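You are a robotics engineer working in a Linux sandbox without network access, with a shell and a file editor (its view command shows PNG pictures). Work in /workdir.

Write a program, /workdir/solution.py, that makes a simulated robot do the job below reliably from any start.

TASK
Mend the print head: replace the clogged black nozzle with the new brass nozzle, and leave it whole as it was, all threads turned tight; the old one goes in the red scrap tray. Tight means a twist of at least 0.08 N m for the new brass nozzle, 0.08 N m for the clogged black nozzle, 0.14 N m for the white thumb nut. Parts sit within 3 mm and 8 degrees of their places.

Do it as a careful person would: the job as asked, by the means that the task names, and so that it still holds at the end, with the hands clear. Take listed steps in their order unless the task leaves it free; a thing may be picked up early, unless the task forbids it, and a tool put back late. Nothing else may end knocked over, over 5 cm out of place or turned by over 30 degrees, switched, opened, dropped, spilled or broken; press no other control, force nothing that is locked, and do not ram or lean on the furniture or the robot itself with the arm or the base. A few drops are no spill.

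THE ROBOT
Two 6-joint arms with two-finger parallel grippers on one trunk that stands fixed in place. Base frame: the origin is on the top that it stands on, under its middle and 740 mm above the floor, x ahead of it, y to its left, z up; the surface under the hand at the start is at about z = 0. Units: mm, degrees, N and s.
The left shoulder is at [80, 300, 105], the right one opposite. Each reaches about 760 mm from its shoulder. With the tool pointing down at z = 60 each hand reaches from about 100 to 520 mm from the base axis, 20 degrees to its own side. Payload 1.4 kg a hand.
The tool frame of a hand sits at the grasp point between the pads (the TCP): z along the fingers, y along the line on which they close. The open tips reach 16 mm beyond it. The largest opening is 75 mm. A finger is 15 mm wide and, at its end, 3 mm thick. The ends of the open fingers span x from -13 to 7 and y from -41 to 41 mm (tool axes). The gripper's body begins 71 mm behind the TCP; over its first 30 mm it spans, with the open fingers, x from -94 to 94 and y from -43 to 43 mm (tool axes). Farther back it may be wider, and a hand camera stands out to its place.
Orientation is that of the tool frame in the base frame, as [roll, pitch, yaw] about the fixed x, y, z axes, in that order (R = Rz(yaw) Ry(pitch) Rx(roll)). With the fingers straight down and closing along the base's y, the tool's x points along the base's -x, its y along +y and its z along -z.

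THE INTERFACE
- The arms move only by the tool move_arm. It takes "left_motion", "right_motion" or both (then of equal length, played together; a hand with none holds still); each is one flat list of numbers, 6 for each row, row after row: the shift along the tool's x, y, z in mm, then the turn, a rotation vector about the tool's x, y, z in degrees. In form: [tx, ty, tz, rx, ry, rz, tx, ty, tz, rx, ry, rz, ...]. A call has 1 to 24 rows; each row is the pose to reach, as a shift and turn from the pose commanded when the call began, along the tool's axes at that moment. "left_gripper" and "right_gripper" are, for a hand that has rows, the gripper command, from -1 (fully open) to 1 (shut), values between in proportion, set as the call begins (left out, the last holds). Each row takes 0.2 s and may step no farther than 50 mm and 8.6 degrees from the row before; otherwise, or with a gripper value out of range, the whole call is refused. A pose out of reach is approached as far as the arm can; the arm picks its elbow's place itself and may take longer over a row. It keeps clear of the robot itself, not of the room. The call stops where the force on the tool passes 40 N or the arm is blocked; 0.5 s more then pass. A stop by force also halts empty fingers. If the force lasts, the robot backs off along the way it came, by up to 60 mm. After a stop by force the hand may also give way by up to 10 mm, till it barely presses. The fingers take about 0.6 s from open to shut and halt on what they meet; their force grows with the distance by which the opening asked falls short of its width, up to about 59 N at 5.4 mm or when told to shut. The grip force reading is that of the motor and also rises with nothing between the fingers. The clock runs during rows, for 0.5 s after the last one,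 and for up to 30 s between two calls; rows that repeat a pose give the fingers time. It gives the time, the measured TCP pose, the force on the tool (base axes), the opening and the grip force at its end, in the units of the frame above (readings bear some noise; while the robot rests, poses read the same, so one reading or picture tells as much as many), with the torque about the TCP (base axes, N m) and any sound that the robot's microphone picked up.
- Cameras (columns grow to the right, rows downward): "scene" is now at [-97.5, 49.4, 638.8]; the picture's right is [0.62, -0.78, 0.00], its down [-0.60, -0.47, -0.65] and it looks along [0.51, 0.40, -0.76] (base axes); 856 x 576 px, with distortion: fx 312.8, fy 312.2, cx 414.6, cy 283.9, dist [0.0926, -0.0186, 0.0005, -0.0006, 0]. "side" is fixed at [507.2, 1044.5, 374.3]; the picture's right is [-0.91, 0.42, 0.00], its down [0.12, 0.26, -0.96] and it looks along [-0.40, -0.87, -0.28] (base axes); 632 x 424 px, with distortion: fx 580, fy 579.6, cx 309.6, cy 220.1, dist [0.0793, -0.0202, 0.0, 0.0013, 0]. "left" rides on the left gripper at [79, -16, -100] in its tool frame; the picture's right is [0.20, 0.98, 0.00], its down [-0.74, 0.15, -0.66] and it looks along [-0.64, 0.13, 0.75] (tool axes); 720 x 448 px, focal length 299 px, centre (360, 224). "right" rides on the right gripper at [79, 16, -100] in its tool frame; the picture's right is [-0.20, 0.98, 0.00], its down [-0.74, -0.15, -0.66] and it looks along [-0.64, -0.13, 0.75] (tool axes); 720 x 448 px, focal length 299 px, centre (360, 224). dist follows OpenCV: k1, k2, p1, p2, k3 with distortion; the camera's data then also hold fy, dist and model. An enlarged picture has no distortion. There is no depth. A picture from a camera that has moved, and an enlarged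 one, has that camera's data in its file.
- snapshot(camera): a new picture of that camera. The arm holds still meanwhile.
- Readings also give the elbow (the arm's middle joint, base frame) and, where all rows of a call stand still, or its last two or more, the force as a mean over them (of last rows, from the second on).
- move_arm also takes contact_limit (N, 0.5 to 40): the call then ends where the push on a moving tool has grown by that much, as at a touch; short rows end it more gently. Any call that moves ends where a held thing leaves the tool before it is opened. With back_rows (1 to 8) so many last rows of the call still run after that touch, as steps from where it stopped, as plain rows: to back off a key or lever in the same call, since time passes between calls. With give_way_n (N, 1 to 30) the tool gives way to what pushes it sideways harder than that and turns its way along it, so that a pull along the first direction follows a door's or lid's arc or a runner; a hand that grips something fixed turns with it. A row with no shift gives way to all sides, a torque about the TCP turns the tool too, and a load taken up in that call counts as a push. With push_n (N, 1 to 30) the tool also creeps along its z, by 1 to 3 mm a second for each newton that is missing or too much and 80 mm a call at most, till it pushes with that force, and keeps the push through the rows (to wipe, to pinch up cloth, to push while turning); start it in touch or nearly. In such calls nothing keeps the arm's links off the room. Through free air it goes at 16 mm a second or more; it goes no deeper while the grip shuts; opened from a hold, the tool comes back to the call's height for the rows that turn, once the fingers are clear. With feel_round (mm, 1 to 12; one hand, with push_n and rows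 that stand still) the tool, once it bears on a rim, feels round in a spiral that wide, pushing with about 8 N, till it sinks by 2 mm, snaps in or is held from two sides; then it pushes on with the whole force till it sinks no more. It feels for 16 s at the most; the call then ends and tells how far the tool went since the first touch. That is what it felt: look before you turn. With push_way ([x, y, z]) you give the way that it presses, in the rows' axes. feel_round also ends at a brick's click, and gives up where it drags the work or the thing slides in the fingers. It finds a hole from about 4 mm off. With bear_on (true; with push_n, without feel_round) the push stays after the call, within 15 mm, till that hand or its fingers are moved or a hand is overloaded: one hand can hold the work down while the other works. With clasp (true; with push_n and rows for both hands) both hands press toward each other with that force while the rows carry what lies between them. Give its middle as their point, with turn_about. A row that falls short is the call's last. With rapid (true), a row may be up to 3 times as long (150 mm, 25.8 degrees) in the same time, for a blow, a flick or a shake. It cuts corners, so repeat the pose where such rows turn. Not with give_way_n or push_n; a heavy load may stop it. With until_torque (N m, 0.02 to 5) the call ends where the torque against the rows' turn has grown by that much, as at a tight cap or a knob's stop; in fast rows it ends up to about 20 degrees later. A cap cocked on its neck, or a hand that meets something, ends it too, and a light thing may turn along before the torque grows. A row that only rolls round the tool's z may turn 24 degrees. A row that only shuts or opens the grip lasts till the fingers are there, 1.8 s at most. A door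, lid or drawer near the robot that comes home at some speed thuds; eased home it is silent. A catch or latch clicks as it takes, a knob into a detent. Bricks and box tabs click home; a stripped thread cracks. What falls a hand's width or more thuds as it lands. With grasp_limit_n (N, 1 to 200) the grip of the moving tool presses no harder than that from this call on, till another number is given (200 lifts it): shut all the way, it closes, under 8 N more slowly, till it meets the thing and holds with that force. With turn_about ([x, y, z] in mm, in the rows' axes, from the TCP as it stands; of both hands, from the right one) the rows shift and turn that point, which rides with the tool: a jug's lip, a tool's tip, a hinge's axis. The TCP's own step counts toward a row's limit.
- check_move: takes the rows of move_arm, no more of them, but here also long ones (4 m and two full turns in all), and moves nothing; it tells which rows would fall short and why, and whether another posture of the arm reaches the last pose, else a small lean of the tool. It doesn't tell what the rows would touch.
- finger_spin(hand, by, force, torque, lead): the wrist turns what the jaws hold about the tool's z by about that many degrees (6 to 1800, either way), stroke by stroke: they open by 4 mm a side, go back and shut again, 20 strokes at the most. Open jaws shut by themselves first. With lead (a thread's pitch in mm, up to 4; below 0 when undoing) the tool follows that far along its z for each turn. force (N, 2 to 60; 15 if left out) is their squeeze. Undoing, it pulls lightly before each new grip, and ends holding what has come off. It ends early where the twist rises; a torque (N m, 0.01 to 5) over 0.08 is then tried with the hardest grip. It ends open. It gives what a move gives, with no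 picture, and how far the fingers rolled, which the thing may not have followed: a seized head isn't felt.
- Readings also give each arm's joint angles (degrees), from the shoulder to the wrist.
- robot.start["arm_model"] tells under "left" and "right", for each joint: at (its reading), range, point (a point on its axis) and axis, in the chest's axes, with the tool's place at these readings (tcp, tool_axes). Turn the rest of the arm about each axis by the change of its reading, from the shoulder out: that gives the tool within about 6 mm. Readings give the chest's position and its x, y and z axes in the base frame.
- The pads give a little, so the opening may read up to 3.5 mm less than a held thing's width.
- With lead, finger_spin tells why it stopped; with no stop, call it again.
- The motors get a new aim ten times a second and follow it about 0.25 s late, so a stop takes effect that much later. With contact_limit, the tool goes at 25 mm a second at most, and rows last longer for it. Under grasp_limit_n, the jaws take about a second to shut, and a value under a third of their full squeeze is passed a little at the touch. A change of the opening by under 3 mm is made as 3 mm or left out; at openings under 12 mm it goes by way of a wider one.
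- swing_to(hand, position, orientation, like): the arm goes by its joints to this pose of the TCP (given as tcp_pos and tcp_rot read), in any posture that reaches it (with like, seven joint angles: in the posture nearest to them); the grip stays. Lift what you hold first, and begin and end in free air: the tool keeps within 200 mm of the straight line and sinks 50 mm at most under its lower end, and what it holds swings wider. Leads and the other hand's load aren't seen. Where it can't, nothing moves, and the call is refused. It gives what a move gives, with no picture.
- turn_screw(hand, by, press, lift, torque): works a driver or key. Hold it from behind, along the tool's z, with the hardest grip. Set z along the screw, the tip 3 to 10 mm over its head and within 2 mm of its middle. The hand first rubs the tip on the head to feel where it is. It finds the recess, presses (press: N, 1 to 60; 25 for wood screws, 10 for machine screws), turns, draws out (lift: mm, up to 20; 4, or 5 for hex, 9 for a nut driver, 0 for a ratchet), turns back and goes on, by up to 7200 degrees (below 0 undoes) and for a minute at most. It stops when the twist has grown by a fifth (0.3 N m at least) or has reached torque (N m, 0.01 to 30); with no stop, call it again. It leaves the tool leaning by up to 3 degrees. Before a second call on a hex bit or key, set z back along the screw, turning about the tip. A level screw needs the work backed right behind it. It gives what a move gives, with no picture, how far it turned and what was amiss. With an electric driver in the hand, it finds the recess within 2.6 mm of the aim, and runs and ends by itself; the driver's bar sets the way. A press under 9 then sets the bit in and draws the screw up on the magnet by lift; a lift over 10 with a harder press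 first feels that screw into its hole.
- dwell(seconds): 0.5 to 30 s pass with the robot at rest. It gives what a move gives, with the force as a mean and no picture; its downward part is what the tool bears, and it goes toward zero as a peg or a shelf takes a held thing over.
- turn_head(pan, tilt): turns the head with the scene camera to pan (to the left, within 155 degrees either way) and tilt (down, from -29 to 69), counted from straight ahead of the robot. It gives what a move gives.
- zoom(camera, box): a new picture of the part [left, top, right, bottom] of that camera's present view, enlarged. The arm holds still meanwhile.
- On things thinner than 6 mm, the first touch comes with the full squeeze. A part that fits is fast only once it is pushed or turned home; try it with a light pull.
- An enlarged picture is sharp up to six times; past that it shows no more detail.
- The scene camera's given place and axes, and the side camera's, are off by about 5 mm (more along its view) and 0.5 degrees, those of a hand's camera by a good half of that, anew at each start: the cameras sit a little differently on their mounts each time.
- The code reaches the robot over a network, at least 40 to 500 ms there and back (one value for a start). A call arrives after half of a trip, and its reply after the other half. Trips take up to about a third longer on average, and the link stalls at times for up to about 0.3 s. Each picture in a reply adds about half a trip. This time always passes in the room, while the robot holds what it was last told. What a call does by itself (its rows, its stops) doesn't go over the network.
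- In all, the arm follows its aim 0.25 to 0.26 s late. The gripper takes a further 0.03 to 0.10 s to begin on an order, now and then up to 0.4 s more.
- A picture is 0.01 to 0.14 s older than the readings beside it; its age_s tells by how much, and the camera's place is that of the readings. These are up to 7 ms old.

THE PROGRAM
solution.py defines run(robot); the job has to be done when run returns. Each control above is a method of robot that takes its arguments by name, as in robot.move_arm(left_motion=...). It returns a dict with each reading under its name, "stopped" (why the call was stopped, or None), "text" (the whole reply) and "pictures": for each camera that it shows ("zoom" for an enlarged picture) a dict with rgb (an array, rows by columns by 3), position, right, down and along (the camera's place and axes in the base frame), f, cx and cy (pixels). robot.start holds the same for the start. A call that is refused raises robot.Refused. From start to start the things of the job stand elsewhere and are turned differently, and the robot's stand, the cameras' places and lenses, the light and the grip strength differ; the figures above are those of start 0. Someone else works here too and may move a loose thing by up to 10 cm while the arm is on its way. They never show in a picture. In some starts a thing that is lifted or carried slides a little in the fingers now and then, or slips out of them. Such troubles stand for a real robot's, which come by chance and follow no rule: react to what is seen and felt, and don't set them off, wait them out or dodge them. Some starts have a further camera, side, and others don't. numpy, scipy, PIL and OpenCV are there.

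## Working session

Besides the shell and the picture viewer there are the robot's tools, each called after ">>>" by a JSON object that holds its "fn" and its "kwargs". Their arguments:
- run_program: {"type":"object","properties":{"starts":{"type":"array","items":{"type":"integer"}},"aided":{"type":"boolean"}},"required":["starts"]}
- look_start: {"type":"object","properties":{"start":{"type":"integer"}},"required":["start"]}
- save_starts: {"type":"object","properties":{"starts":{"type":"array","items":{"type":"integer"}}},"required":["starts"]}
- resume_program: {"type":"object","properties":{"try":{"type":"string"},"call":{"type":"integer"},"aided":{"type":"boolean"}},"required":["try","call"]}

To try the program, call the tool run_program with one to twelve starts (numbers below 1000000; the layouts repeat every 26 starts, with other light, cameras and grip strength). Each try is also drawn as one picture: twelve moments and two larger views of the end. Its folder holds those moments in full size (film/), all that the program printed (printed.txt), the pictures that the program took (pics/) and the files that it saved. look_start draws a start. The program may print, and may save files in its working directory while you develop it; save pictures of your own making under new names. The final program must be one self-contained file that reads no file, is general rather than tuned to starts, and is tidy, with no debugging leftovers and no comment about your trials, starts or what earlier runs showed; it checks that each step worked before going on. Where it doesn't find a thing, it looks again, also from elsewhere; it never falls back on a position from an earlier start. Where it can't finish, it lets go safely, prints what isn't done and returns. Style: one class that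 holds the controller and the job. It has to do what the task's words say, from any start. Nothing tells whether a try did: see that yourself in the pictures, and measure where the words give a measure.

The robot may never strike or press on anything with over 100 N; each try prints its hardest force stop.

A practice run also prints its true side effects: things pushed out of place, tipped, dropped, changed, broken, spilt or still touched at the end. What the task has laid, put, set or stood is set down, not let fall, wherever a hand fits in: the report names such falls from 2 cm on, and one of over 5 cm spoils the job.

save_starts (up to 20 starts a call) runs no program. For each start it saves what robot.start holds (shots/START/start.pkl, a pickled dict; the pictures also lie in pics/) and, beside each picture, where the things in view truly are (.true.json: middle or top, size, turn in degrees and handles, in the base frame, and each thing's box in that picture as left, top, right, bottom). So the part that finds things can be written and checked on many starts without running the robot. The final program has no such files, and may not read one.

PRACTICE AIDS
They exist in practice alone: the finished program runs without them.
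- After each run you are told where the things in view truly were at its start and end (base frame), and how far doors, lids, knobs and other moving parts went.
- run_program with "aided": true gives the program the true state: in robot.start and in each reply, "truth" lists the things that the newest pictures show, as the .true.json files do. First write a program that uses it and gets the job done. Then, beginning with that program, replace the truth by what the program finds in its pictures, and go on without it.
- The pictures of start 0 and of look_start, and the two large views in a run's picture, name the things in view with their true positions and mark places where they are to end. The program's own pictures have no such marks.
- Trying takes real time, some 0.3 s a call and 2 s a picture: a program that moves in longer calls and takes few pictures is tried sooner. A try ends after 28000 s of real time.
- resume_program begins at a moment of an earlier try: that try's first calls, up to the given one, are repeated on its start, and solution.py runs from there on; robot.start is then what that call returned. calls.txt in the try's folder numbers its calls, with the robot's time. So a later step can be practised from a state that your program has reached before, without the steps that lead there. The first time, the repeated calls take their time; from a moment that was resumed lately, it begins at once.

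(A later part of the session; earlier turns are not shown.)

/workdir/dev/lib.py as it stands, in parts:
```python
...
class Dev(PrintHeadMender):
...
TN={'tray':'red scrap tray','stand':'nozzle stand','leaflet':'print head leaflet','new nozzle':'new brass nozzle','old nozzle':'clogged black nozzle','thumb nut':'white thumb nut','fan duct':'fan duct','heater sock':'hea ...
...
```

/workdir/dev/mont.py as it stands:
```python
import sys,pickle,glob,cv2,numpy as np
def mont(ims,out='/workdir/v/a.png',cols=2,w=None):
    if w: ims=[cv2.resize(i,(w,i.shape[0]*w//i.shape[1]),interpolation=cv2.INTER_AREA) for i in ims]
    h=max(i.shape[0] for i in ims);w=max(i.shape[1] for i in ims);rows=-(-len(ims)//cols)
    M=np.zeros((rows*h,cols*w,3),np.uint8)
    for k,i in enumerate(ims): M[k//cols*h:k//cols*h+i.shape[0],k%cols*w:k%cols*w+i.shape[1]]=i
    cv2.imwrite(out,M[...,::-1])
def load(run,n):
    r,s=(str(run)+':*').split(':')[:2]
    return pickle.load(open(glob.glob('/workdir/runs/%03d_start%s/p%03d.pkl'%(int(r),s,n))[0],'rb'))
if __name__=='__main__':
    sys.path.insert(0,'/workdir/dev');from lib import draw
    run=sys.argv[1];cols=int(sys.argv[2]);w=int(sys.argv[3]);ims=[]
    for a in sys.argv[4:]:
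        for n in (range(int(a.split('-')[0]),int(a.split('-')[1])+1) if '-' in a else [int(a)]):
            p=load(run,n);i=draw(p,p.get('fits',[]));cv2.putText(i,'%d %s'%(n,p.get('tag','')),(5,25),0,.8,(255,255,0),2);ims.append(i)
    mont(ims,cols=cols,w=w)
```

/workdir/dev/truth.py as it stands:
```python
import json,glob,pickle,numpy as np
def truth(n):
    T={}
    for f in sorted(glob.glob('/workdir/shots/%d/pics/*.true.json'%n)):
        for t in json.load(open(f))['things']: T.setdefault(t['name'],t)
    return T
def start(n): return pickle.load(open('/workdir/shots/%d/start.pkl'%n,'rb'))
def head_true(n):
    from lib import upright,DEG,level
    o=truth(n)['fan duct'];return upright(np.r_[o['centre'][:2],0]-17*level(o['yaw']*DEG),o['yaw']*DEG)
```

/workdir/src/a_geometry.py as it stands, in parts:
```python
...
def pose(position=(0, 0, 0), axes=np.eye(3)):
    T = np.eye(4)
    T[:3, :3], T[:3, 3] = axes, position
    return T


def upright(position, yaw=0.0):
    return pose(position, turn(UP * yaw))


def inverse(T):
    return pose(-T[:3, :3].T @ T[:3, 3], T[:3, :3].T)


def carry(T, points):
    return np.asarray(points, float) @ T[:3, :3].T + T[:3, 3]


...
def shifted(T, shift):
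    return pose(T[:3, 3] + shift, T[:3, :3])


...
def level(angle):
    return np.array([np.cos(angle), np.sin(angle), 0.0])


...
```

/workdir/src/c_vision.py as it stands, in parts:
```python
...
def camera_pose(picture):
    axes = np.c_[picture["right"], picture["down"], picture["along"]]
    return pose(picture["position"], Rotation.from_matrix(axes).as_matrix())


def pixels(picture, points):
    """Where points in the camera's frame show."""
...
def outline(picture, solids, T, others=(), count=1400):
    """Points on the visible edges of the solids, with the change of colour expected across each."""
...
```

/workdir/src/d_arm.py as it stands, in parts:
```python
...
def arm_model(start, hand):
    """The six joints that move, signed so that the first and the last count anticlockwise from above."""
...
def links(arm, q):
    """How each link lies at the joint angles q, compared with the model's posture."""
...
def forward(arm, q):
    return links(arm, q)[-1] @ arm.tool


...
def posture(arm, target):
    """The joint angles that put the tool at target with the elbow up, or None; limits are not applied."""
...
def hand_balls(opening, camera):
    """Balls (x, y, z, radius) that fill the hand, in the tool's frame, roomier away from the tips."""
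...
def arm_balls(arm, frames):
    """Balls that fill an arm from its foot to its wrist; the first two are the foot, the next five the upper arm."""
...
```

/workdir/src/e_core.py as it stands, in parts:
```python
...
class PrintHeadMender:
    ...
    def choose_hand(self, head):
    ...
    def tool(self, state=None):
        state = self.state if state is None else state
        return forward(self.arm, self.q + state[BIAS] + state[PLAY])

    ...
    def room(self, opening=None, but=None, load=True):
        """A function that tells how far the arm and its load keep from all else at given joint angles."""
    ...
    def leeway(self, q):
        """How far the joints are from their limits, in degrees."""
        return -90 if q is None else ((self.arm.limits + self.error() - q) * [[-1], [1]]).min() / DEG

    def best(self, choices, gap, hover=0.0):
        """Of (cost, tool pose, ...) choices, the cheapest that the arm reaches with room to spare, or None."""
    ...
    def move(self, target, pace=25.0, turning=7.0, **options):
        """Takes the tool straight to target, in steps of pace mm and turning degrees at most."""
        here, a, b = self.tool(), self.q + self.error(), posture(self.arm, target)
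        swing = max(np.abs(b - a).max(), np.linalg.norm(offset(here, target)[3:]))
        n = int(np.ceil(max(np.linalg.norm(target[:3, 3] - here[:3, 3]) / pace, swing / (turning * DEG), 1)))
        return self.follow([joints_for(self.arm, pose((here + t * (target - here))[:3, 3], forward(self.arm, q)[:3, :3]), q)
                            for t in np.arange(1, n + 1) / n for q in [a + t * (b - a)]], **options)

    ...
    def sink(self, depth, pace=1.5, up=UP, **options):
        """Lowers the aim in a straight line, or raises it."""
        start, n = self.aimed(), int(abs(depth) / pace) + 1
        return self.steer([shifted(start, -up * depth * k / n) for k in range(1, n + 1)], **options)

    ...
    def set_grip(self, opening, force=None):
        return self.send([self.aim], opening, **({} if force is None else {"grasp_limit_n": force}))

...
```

View /workdir/v/a.png

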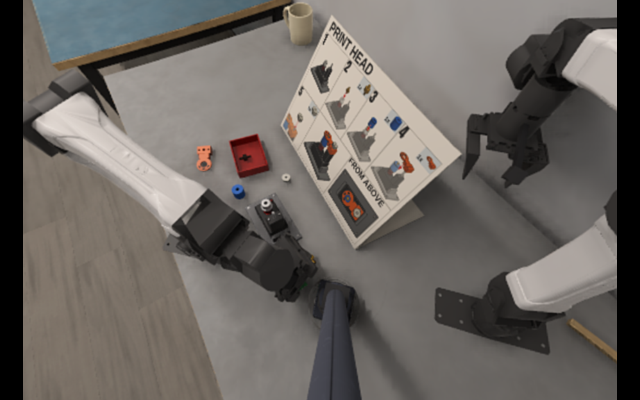

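```bash
cd /workdir; cat > dev/t20.py <<'E'
from lib import *
import truth as TR
from mont import load,mont
p=load('31:9',89)
print(p['tool'].round(2)); print(p['q']/DEG)
st=TR.start(9);arm=arm_model(st,'left')
B=hand_balls(25.3,p['mount'][:3,3]);W=np.c_[carry(p['tool'],B[:,:3]),B[:,3]]
for s in MAST:
    g=(W[:,:3]@s.fence[:,:3].T+s.fence[:,3]).max(1)-W[:,3];i=g.argsort()[:3];print(g[i].round(1),B[i].round(0).tolist(),W[i].round(0).tolist())
ims=[]
for n in (0,9,2):
  st=TR.start(n)
  if 'side' not in st['pictures']: continue
  v=st['pictures']['side'];T=inverse(camera_pose(v))
  k=5;u0=pixels(v,carry(T,[[0,0,120]]))[0].astype(int)
  x0,y0=max(u0[0]-60,0),max(u0[1]-80,0)
  im=cv2.resize(v['rgb'][y0:y0+160,x0:x0+120],None,fx=k,fy=k,interpolation=cv2.INTER_CUBIC)
  e=outline(v,MAST,T);uv=(pixels(v,carry(T,e.points))-[x0,y0])*k
  for u in uv.astype(int):
    if 0<=u[0]<im.shape[1] and 0<=u[1]<im.shape[0]: im[u[1],u[0]]=(0,255,0)
  ims.append(im)
mont(ims,cols=3)
E
cd dev; python3 t20.py
```

```text
[[ 0.59  0.78  0.19 77.28]
 [ 0.68 -0.36 -0.64 76.74]
 [-0.43  0.51 -0.75 32.95]
 [ 0.    0.    0.    1.  ]]
[-104.74  -33.93  157.96   19.79  111.1   -29.65]
[26.9 29.  29.8] [[-35.0, -20.0, -30.0, 9.0], [-29.0, -18.0, -21.0, 7.0], [-43.0, -22.0, -40.0, 11.0]] [[35.0, 80.0, 60.0, 9.0], [42.0, 77.0, 52.0, 7.0], [27.0, 81.0, 70.0, 11.0]]
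[24.5 24.7 25.3] [[-73.0, 25.0, -63.0, 16.0], [-75.0, -20.0, -92.0, 31.0], [-73.0, -25.0, -63.0, 16.0]] [[42.0, 59.0, 124.0, 16.0], [0.0, 92.0, 124.0, 31.0], [3.0, 77.0, 99.0, 16.0]]
[23.2 24.2 33.8] [[-73.0, 25.0, -63.0, 16.0], [-75.0, 20.0, -92.0, 31.0], [-59.0, 24.0, -52.0, 14.0]] [[42.0, 59.0, 124.0, 16.0], [31.0, 77.0, 144.0, 31.0], [51.0, 62.0, 109.0, 14.0]]
```

View /workdir/v/a.png

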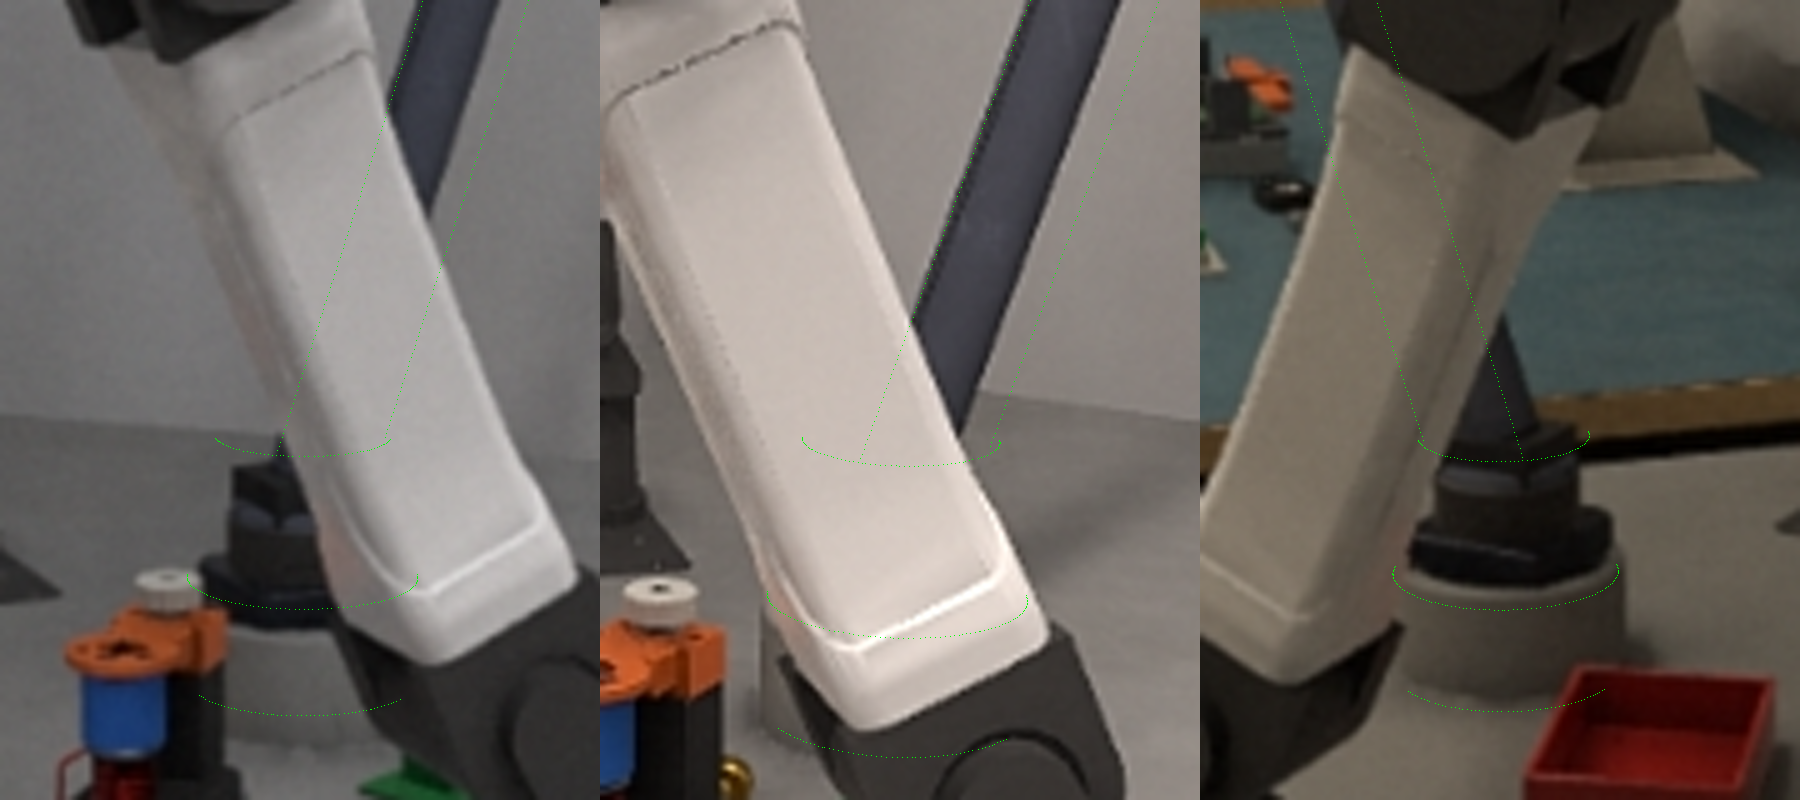

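```bash
cd /workdir; cp solution.py dev/exp_twist.py; cat > solution.py <<'E'
import sys;sys.path.insert(0,'/workdir/dev')
from lib import *
import traceback
def run(robot):
    s=Dev(robot);s.choose_hand(upright((900,900,0)));s.set_grip(0)
    n=int(os.getcwd().split('start')[-1])
    for h in ((90,55) if n==2 else (70,35)):
      for z in (25,55,85,115,145,185,240):
        try:
            out=level(h*DEG);ch=[]
            for tilt in (35,50,65):
              for sw in (0,20,-20,40):
               for flip in (1,-1):
                o=level((h+sw)*DEG);zz=-o*np.sin(tilt*DEG)-UP*np.cos(tilt*DEG);y=flip*np.cross(UP,o);R=np.c_[np.cross(y,zz),y,zz]
                T=pose(out*105+z*UP-14*zz,R)
                if s.leeway(posture(s.arm,shifted(T,-out*60)))>2: ch.append((abs(sw)/10+abs(tilt-50)/10,T))
            c=s.best(ch,s.room())
            if not c: print(h,z,'no pose');continue
            s.go(c[1]);s.touching=True
            ok=s.sink(85,3.6,out,contact_limit=8)
            print(h,z,carry(s.tool(),(0,0,14)).round(0),'r %.0f'%np.linalg.norm(carry(s.tool(),(0,0,14))[:2]),str(s.reading['stopped'])[-150:-75] if not ok else s.reading['text'][:80].replace('\n',' '))
            s.move(c[1]);s.touching=False
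        except Exception as e: print(h,z,repr(e))
E
dev/lg 031_start19 | awk '/put_on/{f=1} f' | head -75 | cut -c1-200
```

```text
>> put_on new nozzle
CHECKPOINT put_on_255 call 255
#256 467s/477 24r -> p [99.6 3.9 169.7] z [35.8 1.6] j6 79 F [2.8 2.2 1.5] Tz 0.01 w 16.8 27.9
#257 471s/481 17r -> p [-7.8 -4.9 114.3] z [40.7 23.8] j6 34 F [2.2 -0.1 2.2] Tz 0.09 w 16.8 27.6
 pic 101 see_head score 0.65 n 464 surprise [-2.3 0.2 1.7 -0.2 -0.3 0.8]
 pic 102 see_held score 0.71 n 877 moved [-1.4 0.2 -1.2 -1 0.8 0 ] rel [4.7 -0.6 21 0.4 -0.4]
#259 474s/485 7r -> p [-10.8 -5.6 107.9] z [40.3 23.8] j6 34 F [1.4 0.5 1.7] Tz 0.01 w 16.8 27.7
 pic 103 see_head score 0.67 n 475 surprise [0.2 0.1 0.9 0 -0.2 0.3]
 pic 104 see_held score 0.70 n 871 moved [-1.4 0.2 -1 -0.9 0.7 0 ] rel [-1.5 -0.5 15.5 0.5 0.3]
#261 477s/489 7r -> p [-8.2 -6.4 107.1] z [40.3 23.6] j6 35 F [-0.3 -0.7 2.1] Tz -0.03 w 16.8 26.9
 pic 105 see_head score 0.68 n 479 surprise [0.6 -0.2 0.4 0 -0.1 0 ]
 pic 106 see_held score 0.72 n 876 moved [-1.5 0.2 -0.9 -1 0.9 0 ] rel [0.8 -1.2 15.4 0 0.3]
#263 480s/493 7r -> p [-9 -5.7 107.2] z [40.3 23.6] j6 35 F [-2.5 -0.4 1.6] Tz -0.04 w 16.8 27.5
 pic 107 see_head score 0.69 n 482 surprise [0.2 0.1 0.4 0 -0.1 0.1]
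 pic 108 see_held score 0.70 n 875 moved [-1.4 0.2 -1 -0.9 0.7 0 ] rel [0.3 -0.4 15.3 -0.4 0.1]
#265 483s/497 7r -> p [-9.1 -5.9 106.9] z [40.4 23.6] j6 35 F [-0.7 -0.2 1.3] Tz -0.04 w 16.8 27.2
 pic 109 see_head score 0.69 n 482 surprise [-0.3 0.2 0.1 0 0 0.1]
 pic 110 see_held score 0.70 n 868 moved [-1.5 0.2 -0.9 -0.8 0.8 0 ] rel [0.2 -0.7 15.5 -0.4 -0.1]
#267 486s/501 7r -> p [-9.2 -5.4 106.7] z [40.3 23.8] j6 35 F [0.1 -0.8 1.7] Tz -0.08 w 16.8 27.2
 pic 111 see_head score 0.69 n 482 surprise [0.2 0.1 0.3 0 0 0.1]
 pic 112 see_held score 0.72 n 866 moved [-1.4 0.2 -1.2 -0.8 0.7 0 ] rel [0 0.1 14.7 -0.1 -0.1]
#269 488s/504 9r {'contact_limit': 13} -> p [-9.6 -4.9 106 ] z [40.3 23.8] j6 35 F [-0.6 -0.9 1.8] Tz -0.09 w 16.8 27.0 right hand out of reach, approached as far as the arm can: row 3 (row 3: the arm
 pic 113 see_head score 0.70 n 468 surprise [0.2 -0.1 0.3 0 0 0 ]
 pic 114 see_held score 0.70 n 868 moved [-1.4 0.2 -1.2 -0.8 0.9 0 ] rel [-0.3 0.6 14.1 0 0.1]
#271 490s/507 1r -> p [-9.8 -4.7 106.2] z [40.1 23.9] j6 35 F [-1.7 -1.2 -3 ] Tz -0.08 w 16.8 27.0
#272 492s/509 7r -> p [-8.1 -5.5 108.8] z [40.4 23.9] j6 35 F [0.5 0.1 1.8] Tz -0.04 w 16.8 27.5
 pic 115 see_head score 0.69 n 472 surprise [-0.2 0.2 0.2 0 0 0.1]
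 pic 116 see_held score 0.70 n 863 moved [-1.5 0.2 -0.9 -0.6 0.9 0 ] rel [1.5 -0.4 17.3 -0.1 -0.1]
#274 495s/514 7r -> p [-10.4 -4.7 107.3] z [40.4 23.9] j6 35 F [-0.2 0.2 2.3] Tz -0.04 w 16.8 27.3
 pic 117 see_head score 0.67 n 472 surprise [0.5 -0.3 0.3 0 -0.1 0 ]
 pic 118 see_held score 0.71 n 871 moved [-1.4 0.1 -1.2 -1 1 0 ] rel [-1.1 0.7 15.2 -0.3 0 ]
#276 498s/517 7r -> p [-9.6 -5.3 107.3] z [40.3 24 ] j6 35 F [0.6 -1.4 1.8] Tz -0.04 w 16.8 27.0
 pic 119 see_head score 0.69 n 470 surprise [-0.1 0.2 0.3 0 0 0.1]
 pic 120 see_held score 0.70 n 873 moved [-1.5 0.2 -1.1 -1 1 0 ] rel [-0.2 0.1 15.8 -0.1 0 ]
#278 502s/521 7r -> p [-8.8 -5.4 106.4] z [40.4 23.9] j6 35 F [-1.1 -0.8 1.5] Tz -0.08 w 16.8 27.3
 pic 121 see_head score 0.70 n 481 surprise [0.1 0.2 0.3 0 0 0 ]
 pic 122 see_held score 0.70 n 872 moved [-1.5 0.1 -0.9 -0.9 0.9 0 ] rel [0.3 0 15 0.2 0.1]
#280 504s/524 9r {'contact_limit': 13} -> p [-8.8 -5.4 106.1] z [40.4 23.8] j6 35 F [0 0.3 2 ] Tz -0.11 w 16.8 27.0 right hand out of reach, approached as far as the arm can: row 2 (row 2: the arm wou
 pic 123 see_head score 0.70 n 481 surprise [0 0.1 0.2 0 0 0 ]
 pic 124 see_held score 0.70 n 872 moved [-1.5 0.1 -0.9 -0.9 0.9 0 ] rel [0.3 0 14.8 0.2 0.1]
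#282 505s/527 1r -> p [-8.6 -5.4 106.1] z [40.4 23.8] j6 35 F [-3.8 1.1 -0.9] Tz -0.07 w 16.8 27.9
#283 508s/529 7r -> p [-8.1 -5.9 108 ] z [40.5 23.9] j6 35 F [-2.1 0.6 1.8] Tz -0.07 w 16.8 27.7
 pic 125 see_head score 0.70 n 476 surprise [0.4 -0.2 0.4 0 0 0 ]
 pic 126 see_held score 0.69 n 875 moved [-1.4 0.3 -1.3 -0.9 1 0 ] rel [1.3 -0.3 15.9 0.1 0 ]
#285 511s/532 7r -> p [-10.4 -5.3 107.4] z [40.3 24.1] j6 35 F [-0.2 -0.4 2 ] Tz 0.01 w 16.8 27.3
 pic 127 see_head score 0.69 n 469 surprise [-0.4 0.1 -0.1 0 0.1 0.1]
 pic 128 see_held score 0.70 n 868 moved [-1.3 0.2 -1.3 -0.9 0.8 0 ] rel [-0.9 0.3 15.7 0 -0.4]
#287 514s/536 7r -> p [-9.6 -5.3 106.7] z [40.2 24 ] j6 35 F [-1.5 -0.1 2.3] Tz -0.03 w 16.8 27.4
 pic 129 see_head score 0.71 n 482 surprise [0.4 -0.2 0.4 0 -0.1 0 ]
 pic 130 see_held score 0.72 n 868 moved [-1.4 0.2 -1.3 -0.8 1.2 0 ] rel [-0.4 0.4 14.7 0.4 0.5]
#289 516s/539 9r {'contact_limit': 13} -> p [-9.8 -5.3 106.3] z [40.1 24 ] j6 35 F [0 0.5 2.6] Tz -0.01 w 16.8 27.4 right hand out of reach, approached as far as the arm can: row 3 (row 3: the arm wou
 pic 131 see_head score 0.70 n 480 surprise [0 0 0.1 0 0 0 ]
 pic 132 see_held score 0.71 n 875 moved [-1.4 0.3 -1.4 -0.9 1.2 0 ] rel [-0.4 0.4 14.5 0.2 0.5]
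#291 518s/542 1r -> p [-9.2 -5.1 106.6] z [40.1 24 ] j6 35 F [-2.9 0.7 -2.2] Tz 0.0 w 16.8 27.3
#292 520s/544 7r -> p [-8.2 -5.7 107.9] z [40.5 24 ] j6 35 F [-0.7 0.3 1.7] Tz 0.0 w 16.8 27.4
 pic 133 see_head score 0.72 n 477 surprise [0 -0.3 0.1 -0.1 0 0 ]
 pic 134 see_held score 0.69 n 870 moved [-1.5 0.2 -1 -0.8 1 0 ] rel [0.8 -0.4 16.3 -0.1 -0.4]
#294 523s/548 7r -> p [-10.2 -4.6 107.7] z [40.4 24 ] j6 35 F [-0.8 -0.3 1.5] Tz 0.06 w 16.8 27.4
 pic 135 see_head score 0.70 n 468 surprise [0.3 -0.1 0.3 0 -0.1 0 ]
 pic 136 see_held score 0.71 n 870 moved [-1.4 0.2 -1.3 -0.8 1.1 0 ] rel [-0.8 0.6 15.8 0 0 ]
#296 526s/552 7r -> p [-9.6 -5.2 108.3] z [40.4 24.1] j6 35 F [-0.2 0 1.6] Tz 0.02 w 16.8 27.0
 pic 137 see_head score 0.70 n 469 surprise [-0.1 0 0.2 0 0 0 ]
 pic 138 see_held score 0.70 n 869 moved [-1.4 0.2 -1.2 -0.8 1 0 ] rel [-0.2 -0.1 16.4 0.1 -0.2]
#298 529s/556 7r -> p [-9.2 -5.6 106.9] z [40.4 24.1] j6 34 F [-0.3 0 2.3] Tz 0.05 w 16.8 27.3
 pic 139 see_head score 0.71 n 467 surprise [0.1 0 0.2 0 0 0 ]
 pic 140 see_held score 0.71 n 870 moved [-1.5 0.2 -0.9 -0.8 0.7 0 ] rel [0.2 -0.2 15.4 0.2 -0.5]
#300 532s/559 7r -> p [-10 -5.6 107 ] z [40.1 23.9] j6 35 F [-0.2 0.1 2.3] Tz -0.02 w 16.8 27.4
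 pic 141 see_head score 0.71 n 481 surprise [-0.4 0.1 0 0 0 0.1]
 pic 142 see_held score 0.70 n 868 moved [-1.3 0.2 -1.5 -0.9 0.9 0 ] rel [-0.3 -0.1 14.9 0 0.3]
#302 534s/563 9r {'contact_limit': 13} -> p [-9.4 -5.5 105.7] z [40.2 23.8] j6 35 F [1.4 -2.7 -0.3] Tz 0.0 w 16.8 27.4 right hand out of reach, approached as far as the arm can: row 3 (row 3: the arm 
 pic 143 see_head score 0.72 n 485 surprise [0.1 -0.2 0.2 0 0 0 ]
 pic 144 see_held score 0.71 n 865 moved [-1.4 0.2 -1.3 -0.8 0.9 0 ] rel [-0.3 -0.1 13.5 0 0.2]
#304 536s/566 1r -> p [-11 -5 105.9] z [40 23.9] j6 35 F [-0.3 -0.4 -2.4] Tz 0.06 w 16.8 27.0
#305 538s/568 7r -> p [-6.9 -6.1 107.9] z [40.7 23.4] j6 35 F [-0.7 -0.8 1.3] Tz 0.04 w 16.8 27.1
 pic 145 see_head score 0.71 n 464 surprise [0.2 0 0.3 0 -0.1 0 ]
```

>>> {"fn": "run_program", "kwargs": {"starts": [2,5]}}

```text
start 2: the program ran to its end; ended at 123 s after 42 calls; force stops 1, the hardest at 63 N; side effects: none; picture: runs/032_start2/film.png
truly, at the start (base frame, mm): fan duct middle [320.0, -349.0, 90.0], turned -45.0 degrees; new brass nozzle middle [246.0, -391.0, 9.0], turned 38.0 degrees; heater sock middle [308.0, -337.0, 80.0], turned -45.0 degrees; white thumb nut middle [337.0, -367.0, 105.0], turned -45.0 degrees; clogged black nozzle middle [308.0, -337.0, 86.0], turned -45.0 degrees; red scrap tray inside top [122.0, -96.0, 4.0], turned -71.0 degrees; mug middle [180.0, 363.0, 48.0], turned 155.0 degrees; print head leaflet middle [484.0, -114.0, 133.0], turned -38.0 degrees; nozzle stand middle [481.0, -443.0, 9.0], turned -14.0 degrees; red scrap tray middle [122.0, -96.0, 14.0], turned -71.0 degrees
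truly, at the end (base frame, mm): fan duct middle [320.0, -349.0, 90.0], turned -45.0 degrees; new brass nozzle middle [246.0, -391.0, 9.0], turned 38.0 degrees; heater sock middle [308.0, -337.0, 80.0], turned -45.0 degrees; white thumb nut middle [337.0, -367.0, 105.0], turned -45.0 degrees; clogged black nozzle middle [308.0, -337.0, 86.0], turned -45.0 degrees; red scrap tray inside top [122.0, -96.0, 4.0], turned -71.0 degrees; print head leaflet middle [484.0, -114.0, 133.0], turned -38.0 degrees; nozzle stand middle [481.0, -443.0, 9.0], turned -14.0 degrees; red scrap tray middle [122.0, -96.0, 14.0], turned -71.0 degrees; mug middle [180.0, 363.0, 48.0], turned 155.0 degrees
90 25 [ 2. 63. 23.] r 63 clock: 12.6 left_tcp_pos: [2.0, 73.8, 31.8] left_tcp_rot: [-180.0, 49.9, 91.2] l
90 55 [ 3. 76. 23.] r 76 clock: 20.7 left_tcp_pos: [2.9, 86.2, 32.4] left_tcp_rot: [179.7, 49.2, 90.6] le
90 85 [ 4. 43. 84.] r 43 clock: 29.5 left_tcp_pos: [3.8, 53.2, 92.7] left_tcp_rot: [179.1, 49.1, 89.5] le
90 115 [ 5. 42. 81.] r 43 clock: 37.4 left_tcp_pos: [4.5, 53.0, 90.7] left_tcp_rot: [179.4, 48.8, 90.8] le
90 145 [  6.  35. 126.] r 35 clock: 46.3 left_tcp_pos: [5.4, 45.5, 135.3] left_tcp_rot: [179.1, 49.3, 90.6] l
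90 185 [  4.  31. 171.] r 31 clock: 55.0 left_tcp_pos: [4.2, 41.1, 180.2] left_tcp_rot: [178.9, 49.1, 89.9] l
90 240 [  4.  29. 231.] r 29 clock: 64.1 left_tcp_pos: [3.8, 39.1, 240.6] left_tcp_rot: [179.0, 48.9, 89.7] l
55 25 Mishap('the arm was stopped on its way')
55 55 [19. 38. 57.] r 42 clock: 77.0 left_tcp_pos: [25.0, 46.8, 65.5] left_tcp_rot: [-174.1, 50.5, 61.4] 
55 85 [23. 37. 84.] r 43 clock: 85.9 left_tcp_pos: [28.8, 45.6, 93.1] left_tcp_rot: [-178.3, 49.8, 56.5] 
55 115 [ 15.  30. 113.] r 34 clock: 94.3 left_tcp_pos: [21.6, 39.1, 122.1] left_tcp_rot: [-178.0, 49.6, 56.5]
55 145 [ 11.  27. 144.] r 29 clock: 103.0 left_tcp_pos: [17.3, 35.5, 153.0] left_tcp_rot: [-177.3, 50.0, 56.6
55 185 [ 11.  25. 183.] r 27 clock: 112.0 left_tcp_pos: [17.1, 33.4, 192.4] left_tcp_rot: [-178.2, 49.6, 55.9
55 240 [  9.  23. 239.] r 25 clock: 121.1 left_tcp_pos: [15.3, 32.0, 248.1] left_tcp_rot: [-177.6, 49.9, 56.2

start 5: the program ran to its end; ended at 136 s after 46 calls; force stops 0; side effects: none; picture: runs/032_start5/film.png
truly, at the start (base frame, mm): fan duct middle [320.0, -349.0, 90.0], turned -45.0 degrees; new brass nozzle middle [255.0, -415.0, 9.0], turned 68.0 degrees; heater sock middle [308.0, -337.0, 80.0], turned -45.0 degrees; white thumb nut middle [337.0, -367.0, 105.0], turned -45.0 degrees; clogged black nozzle middle [308.0, -337.0, 86.0], turned -45.0 degrees; red scrap tray inside top [61.0, -116.0, 4.0], turned -50.0 degrees; print head leaflet middle [553.0, -216.0, 133.0], turned -49.0 degrees; mug middle [180.0, 363.0, 48.0], turned 155.0 degrees; nozzle stand middle [365.0, -559.0, 9.0], turned -13.0 degrees; red scrap tray middle [61.0, -116.0, 14.0], turned -50.0 degrees
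truly, at the end (base frame, mm): fan duct middle [320.0, -349.0, 90.0], turned -45.0 degrees; new brass nozzle middle [255.0, -415.0, 9.0], turned 68.0 degrees; heater sock middle [308.0, -337.0, 80.0], turned -45.0 degrees; white thumb nut middle [337.0, -367.0, 105.0], turned -45.0 degrees; clogged black nozzle middle [308.0, -337.0, 86.0], turned -45.0 degrees; red scrap tray inside top [61.0, -116.0, 4.0], turned -50.0 degrees; print head leaflet middle [553.0, -216.0, 133.0], turned -49.0 degrees; nozzle stand middle [365.0, -559.0, 9.0], turned -13.0 degrees; red scrap tray middle [61.0, -116.0, 14.0], turned -50.0 degrees; mug middle [180.0, 363.0, 48.0], turned 155.0 degrees
70 25 [69. 67. 60.] r 96 ce on the tool changed by as much as was asked (hand on the robot's body); 
70 55 [37. -9. 89.] r 39 clock: 19.2 left_tcp_pos: [43.2, -0.4, 98.1] left_tcp_rot: [176.8, 49.7, 53.4] l
70 85 [ 12. -80. 118.] r 81 clock: 28.1 left_tcp_pos: [18.1, -71.1, 127.2] left_tcp_rot: [177.2, 49.4, 52.7]
70 115 [ 14.   4. 129.] r 15 clock: 36.3 left_tcp_pos: [16.2, 11.7, 140.7] left_tcp_rot: [179.3, 35.0, 72.7] 
70 145 [ 14.  23. 150.] r 27 clock: 45.0 left_tcp_pos: [17.2, 32.8, 159.2] left_tcp_rot: [178.7, 50.0, 70.0] 
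70 185 [ 10.  24. 187.] r 26 clock: 53.6 left_tcp_pos: [13.9, 34.0, 195.8] left_tcp_rot: [179.8, 49.5, 69.8] 
70 240 [ 10.  24. 241.] r 26 clock: 62.3 left_tcp_pos: [13.6, 34.3, 249.8] left_tcp_rot: [-179.8, 49.4, 70.1]
35 25 [48. 35. 28.] r 59 clock: 70.9 left_tcp_pos: [56.9, 41.1, 36.7] left_tcp_rot: [179.5, 50.9, 34.9] l
35 55 [48. 33. 60.] r 58 clock: 79.4 left_tcp_pos: [56.8, 38.9, 68.6] left_tcp_rot: [179.8, 51.1, 35.1] l
35 85 [41. 31. 82.] r 51 clock: 94.9 left_tcp_pos: [49.4, 36.7, 91.5] left_tcp_rot: [179.4, -49.0, -144.2
35 115 [ 33.  25. 117.] r 42 clock: 103.2 left_tcp_pos: [41.9, 31.2, 126.1] left_tcp_rot: [179.2, -50.1, -144
35 145 [ 28.  21. 148.] r 35 clock: 111.5 left_tcp_pos: [37.0, 27.3, 157.1] left_tcp_rot: [179.1, -50.0, -144
35 185 [ 27.  19. 187.] r 33 clock: 126.3 left_tcp_pos: [32.7, 27.6, 195.8] left_tcp_rot: [178.6, 50.0, 53.0]
35 240 [ 21.  21. 239.] r 30 clock: 135.0 left_tcp_pos: [27.4, 29.5, 248.4] left_tcp_rot: [-178.6, 49.6, 55.7
```

```bash
cd /workdir; grep -o "right hand out of reach.*" runs/031_start19/log.txt | head -2; dev/lg 032_start5 | head -8 | cut -c1-600;  dev/lg 032_start2 | grep -i "stopped" | cut -c1-500; head -12 runs/032_start5/calls.txt | cut -c1-300
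```

```text
right hand out of reach, approached as far as the arm can: row 3 (row 3: the arm would meet the robot's body; short by 4.0 mm and 0.0 degrees)
right hand out of reach, approached as far as the arm can: row 2 (row 2: the arm would meet the robot's body; short by 3.0 mm and 0.0 degrees)
/workdir/runs/032_start5
#1 1s/1 1r {'gripper': 1.0} -> p [-599.1 -658.8 130.2] z [0.3 -0.6] j6 11 F [-0.2 -0.6 -0.2] Tz 0.01 w 0.0 36.1
#2 7s/5 24r -> p [-798.2 -840 107.2] z [-3.6 -46.7] j6 -18 F [0.8 -1.4 2.9] Tz 0.09 w 0.0 35.5
#3 9s/7 7r -> p [-826.4 -821.4 77.2] z [-8.3 -45.2] j6 -19 F [-1.2 -1.4 2.1] Tz 0.08 w 0.0 35.6 left hand out of reach, approached as far as the arm can: row 4 (row 4: the arm would meet the robot's body; short by 21.0 mm and 3.0 degrees)
#4 10s/8 24r {'contact_limit': 8} -> p [-829.3 -822.7 68.8] z [-8.5 -43.2] j6 -18 F [-1 -3.3 2.9] Tz 0.13 w 0.0 36.0 stopped in row 6 (left hand): the force on the tool changed by as much as was asked (hand on the robot's body); the commanded pose now lies on the row's line, as far along as the tool got
#5 11s/8 3r -> p [-829.4 -822.7 68.7] z [-8.5 -43.2] j6 -18 F [-1.1 -2.7 2.1] Tz 0.09 w 0.0 35.8 left hand out of reach, approached as far as the arm can: row 1 (row 1: the arm would meet the robot's body; short by 20.0 mm and 3.0 degrees)
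#6 14s/10 9r -> p [-824.2 -824.4 98.4] z [-22.1 -37.8] j6 -46 F [-3.9 0.6 -3.1] Tz 0.09 w 0.0 35.8
#7 19s/14 24r {'contact_limit': 8} -> p [-856.8 -900.4 98.1] z [-23.4 -36.9] j6 -32 F [-0.3 5.5 -2.6] Tz -0.07 w 0.0 36.0
#8 22s/16 4r -> p [-904.7 -771.5 34 ] z [-1.6 -45 ] j6 29 F [0.8 1 2.8] Tz 0.02 w 0.0 44.4 the left upper arm leant on something, up to 62 N hardest press of base, trunk or arm so far: 50 N stopped in row 4 (left hand): the arm was blocked (upper arm on something outside); the commanded pose is now the measured one
#24 71s/47 23r -> p [-827.9 -799.8 42.7] z [-20.7 -33.9] j6 -45 F [4.8 2.7 -3.2] Tz -0.62 w 0.0 0.2 hardest press of base, trunk or arm so far: 50 N stopped in row 22 (left hand): the force on the tool passed its limit at 63 N (the readings are from after the stop) (hand on the robot's body); the commanded pose is now the measured one
1 1.2 s move_arm
2 7.2 s move_arm
3 8.7 s move_arm
4 10.5 s move_arm
5 11.3 s move_arm
6 13.8 s move_arm
7 19.2 s move_arm
8 20.0 s move_arm
9 22.7 s move_arm
10 28.1 s move_arm
11 30.3 s move_arm
12 32.7 s move_arm
```

```bash
cd /workdir; cat > dev/t21.py <<'E'
from lib import *
import truth as TR
from mont import load,mont
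def show(tag,arm,q,cam):
    T=forward(arm,q);fr=links(arm,q);A=arm_balls(arm,fr);H=hand_balls(26,cam);W=np.c_[carry(T,H[:,:3]),H[:,3]]
    b=arm.points[0]*[1,1,0]
    print(tag,'q',(q/DEG).round(),'tcp',(T[:3,3]-b).round(),'cam',(carry(T,cam)-b).round(),'motor',(A[-2,:3]-b).round(),'wrist',(A[-3,:3]-b).round(),'elbow',(A[6,:3]-b).round())
    D=np.linalg.norm(W[:,None,:3]-A[:7,:3],axis=2)-W[:,3:]-A[:7,3];i,j=np.unravel_index(D.argmin(),D.shape);print('   gap',D.min().round(),H[i].round(),j)
for r,n,h in (('31:9',89,'left'),('31:19',114,'right')):
    p=load(r,n);arm=arm_model(TR.start(int(r[3:])),h);print(arm.points[:2]);show(r,arm,p['q'],p['mount'][:3,3])
arm=arm_model(TR.start(2),'left');cam=np.array([79,-16,-100.])
for pos,rot in (([2.0,73.8,31.8],[-180,49.9,91.2]),([2.9,86.2,32.4],[179.7,49.2,90.6]),([56.9,41.1,36.7],[179.5,50.9,34.9])):
    show('probe',arm,posture(arm,pose(pos,Rotation.from_euler('xyz',rot,degrees=True).as_matrix())),cam)
E
cd dev; python3 t21.py; cd ..; python3 - <<'E'
import cv2,numpy as np
ims=[cv2.imread('runs/031_start19/film/10_%s'%f) for f in []]
import glob
a=[cv2.imread(f) for f in sorted(glob.glob('runs/032_start5/film/*.png'))[:4]]
cv2.imwrite('v/a.png',np.vstack([np.hstack(a[:2]),np.hstack(a[2:])]))
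E
```

```text
[[ 59.9 300.1  64.2]
 [ 79.9 300.  105.1]]
31:9 q [-105.  -34.  158.   20.  111.  -30.] tcp [  24. -222.   36.] cam [  43. -100.   73.] motor [ -47. -179.  200.] wrist [ -28. -106.  237.] elbow [ 32. 123. 324.]
   gap 29.0 [  80.  -16. -100.   20.] 1
[[  59.9 -299.9   64. ]
 [  79.9 -299.8  104.9]]
31:19 q [114.  -3. 142.  81. 130.  35.] tcp [ 88. 112. 104.] cam [ 44.  99. 230.] motor [-80. 178. 142.] wrist [-87. 193. 224.] elbow [ -2.   4. 369.]
   gap 19.0 [-44.  20. -92.  31.] 1
probe q [-115.  -41.  163.   10.  110.   18.] tcp [ -58. -226.   32.] cam [-77. -99.  36.] motor [ -72. -152.  201.] wrist [-37. -79. 223.] elbow [ 65. 137. 306.]
   gap 38.0 [ -44.    0. -170.   49.] 1
probe q [-117.  -45.  164.   15.  111.   19.] tcp [ -57. -214.   32.] cam [-75. -87.  38.] motor [ -72. -141.  203.] wrist [-35. -69. 226.] elbow [ 75. 148. 293.]
   gap 31.0 [ -44.    0. -170.   49.] 1
probe q [-68. -11. 142.  32.  41. -69.] tcp [  -3. -259.   37.] cam [  92. -172.   38.] motor [  93. -235.  187.] wrist [  71. -180.  247.] elbow [-11.  27. 364.]
   gap 108.0 [-12. -20. -92.  31.] 1
```

View /workdir/v/a.png

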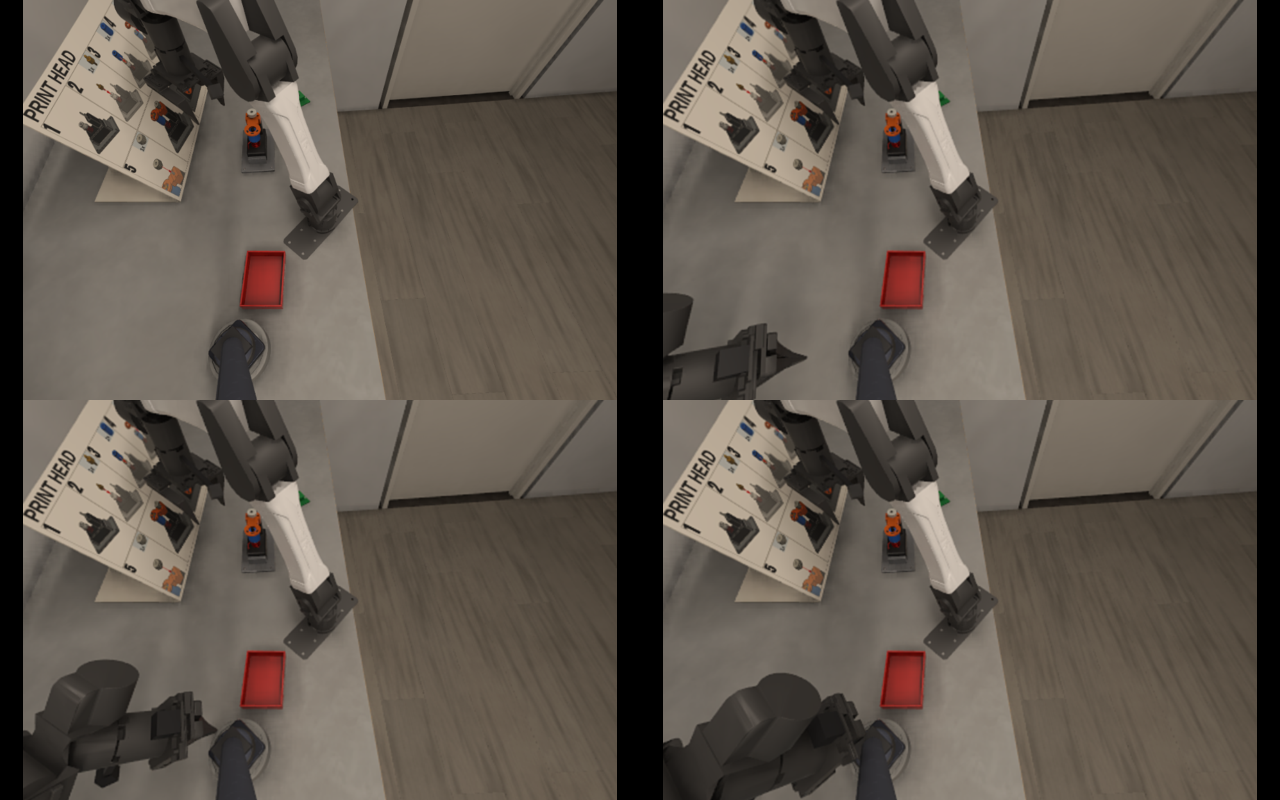

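```bash
cd /workdir; cat > dev/t22.py <<'E'
from lib import *
import truth as TR
from mont import load
p=load('31:9',89);print('true cam',p['eye'][:3,3]-[60,300,0],p['eye'][:3,:3].round(2).tolist())
known=set(TN.values())
for n in range(26):
    T=TR.truth(n);H=TR.head_true(n);b=np.array([60,300*np.sign(H[1,3]),0])
    print(n,*['%s %s base %s d%d h%d'%(k,carry(inverse(H),t['centre'])[:2].round(),np.round(t['centre'][:2]),np.linalg.norm((t['centre']-b)[:2]),t['foot_top_z'][1]) for k,t in T.items() if k not in known])
E
cd dev; python3 t22.py
```

```text
true cam [ 33.04 -99.37  64.91] [[0.89, -0.44, -0.14], [-0.22, -0.14, -0.97], [0.41, 0.89, -0.22]]Traceback (most recent call last):
  File "/workdir/dev/t22.py", line 8, in <module>
    print(n,*['%s %s base %s d%d h%d'%(k,carry(inverse(H),t['centre'])[:2].round(),np.round(t['centre'][:2]),np.linalg.norm((t['centre']-b)[:2]),t['foot_top_z'][1]) for k,t in T.items() if k not in known])
                                                          ~^^^^^^^^^^
KeyError: 'centre'
```

```bash
cd /workdir/dev; sed -i "s/if k not in known\]/if k not in known and 'centre' in t]/" t22.py; python3 t22.py; python3 -c "
import truth as TR
print([ (k,list(t)) for k,t in TR.truth(0).items() if 'centre' not in t])"
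```

```text
true cam [ 33.04 -99.37  64.91] [[0.89, -0.44, -0.14], [-0.22, -0.14, -0.97], [0.41, 0.89, -0.22]]
0 brass brush [564. 414.] base [  52. -505.] d805 h18
1 brass brush [564. 415.] base [ 194. -363.] d676 h18
2 mug [-585.  404.] base [180. 363.] d673 h95
3 brass brush [564. 414.] base [  52. -505.] d805 h18
4 brass brush [564. 415.] base [ 544. -470.] d909 h18
5 mug [-585.  404.] base [180. 363.] d673 h95
6 mug [-585.  404.] base [180. 363.] d673 h95
7 mug [-586.  405.] base [788. 245.] d730 h95
8 mug [-585.  404.] base [180. 363.] d673 h95
9 brass brush [564. 414.] base [  52. -505.] d805 h18
10
11 brass brush [564. 415.] base [ 544. -470.] d909 h18 mug [-586.  405.] base [534. 680.] d607 h95
12 brass brush [564. 415.] base [ 194. -363.] d676 h18
13
14 brass brush [564. 415.] base [ 194. -363.] d676 h18
15 brass brush [564. 415.] base [ 194. -363.] d676 h18
16 brass brush [564. 415.] base [ 194. -363.] d676 h18
17 mug [-585.  404.] base [180. 363.] d673 h95
18 brass brush [564. 414.] base [  52. -505.] d805 h18
19 mug [-586.  405.] base [ 38. 505.] d805 h95
20 mug [-586.  405.] base [144. 399.] d704 h95
21 mug [-585.  404.] base [180. 363.] d673 h95
22 mug [-585.  404.] base [180. 363.] d673 h95
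23 mug [-585.  404.] base [180. 363.] d673 h95
24
25 mug [-585.  404.] base [180. 363.] d673 h95
[('red scrap tray inside', ['name', 'top', 'size', 'yaw'])]
```

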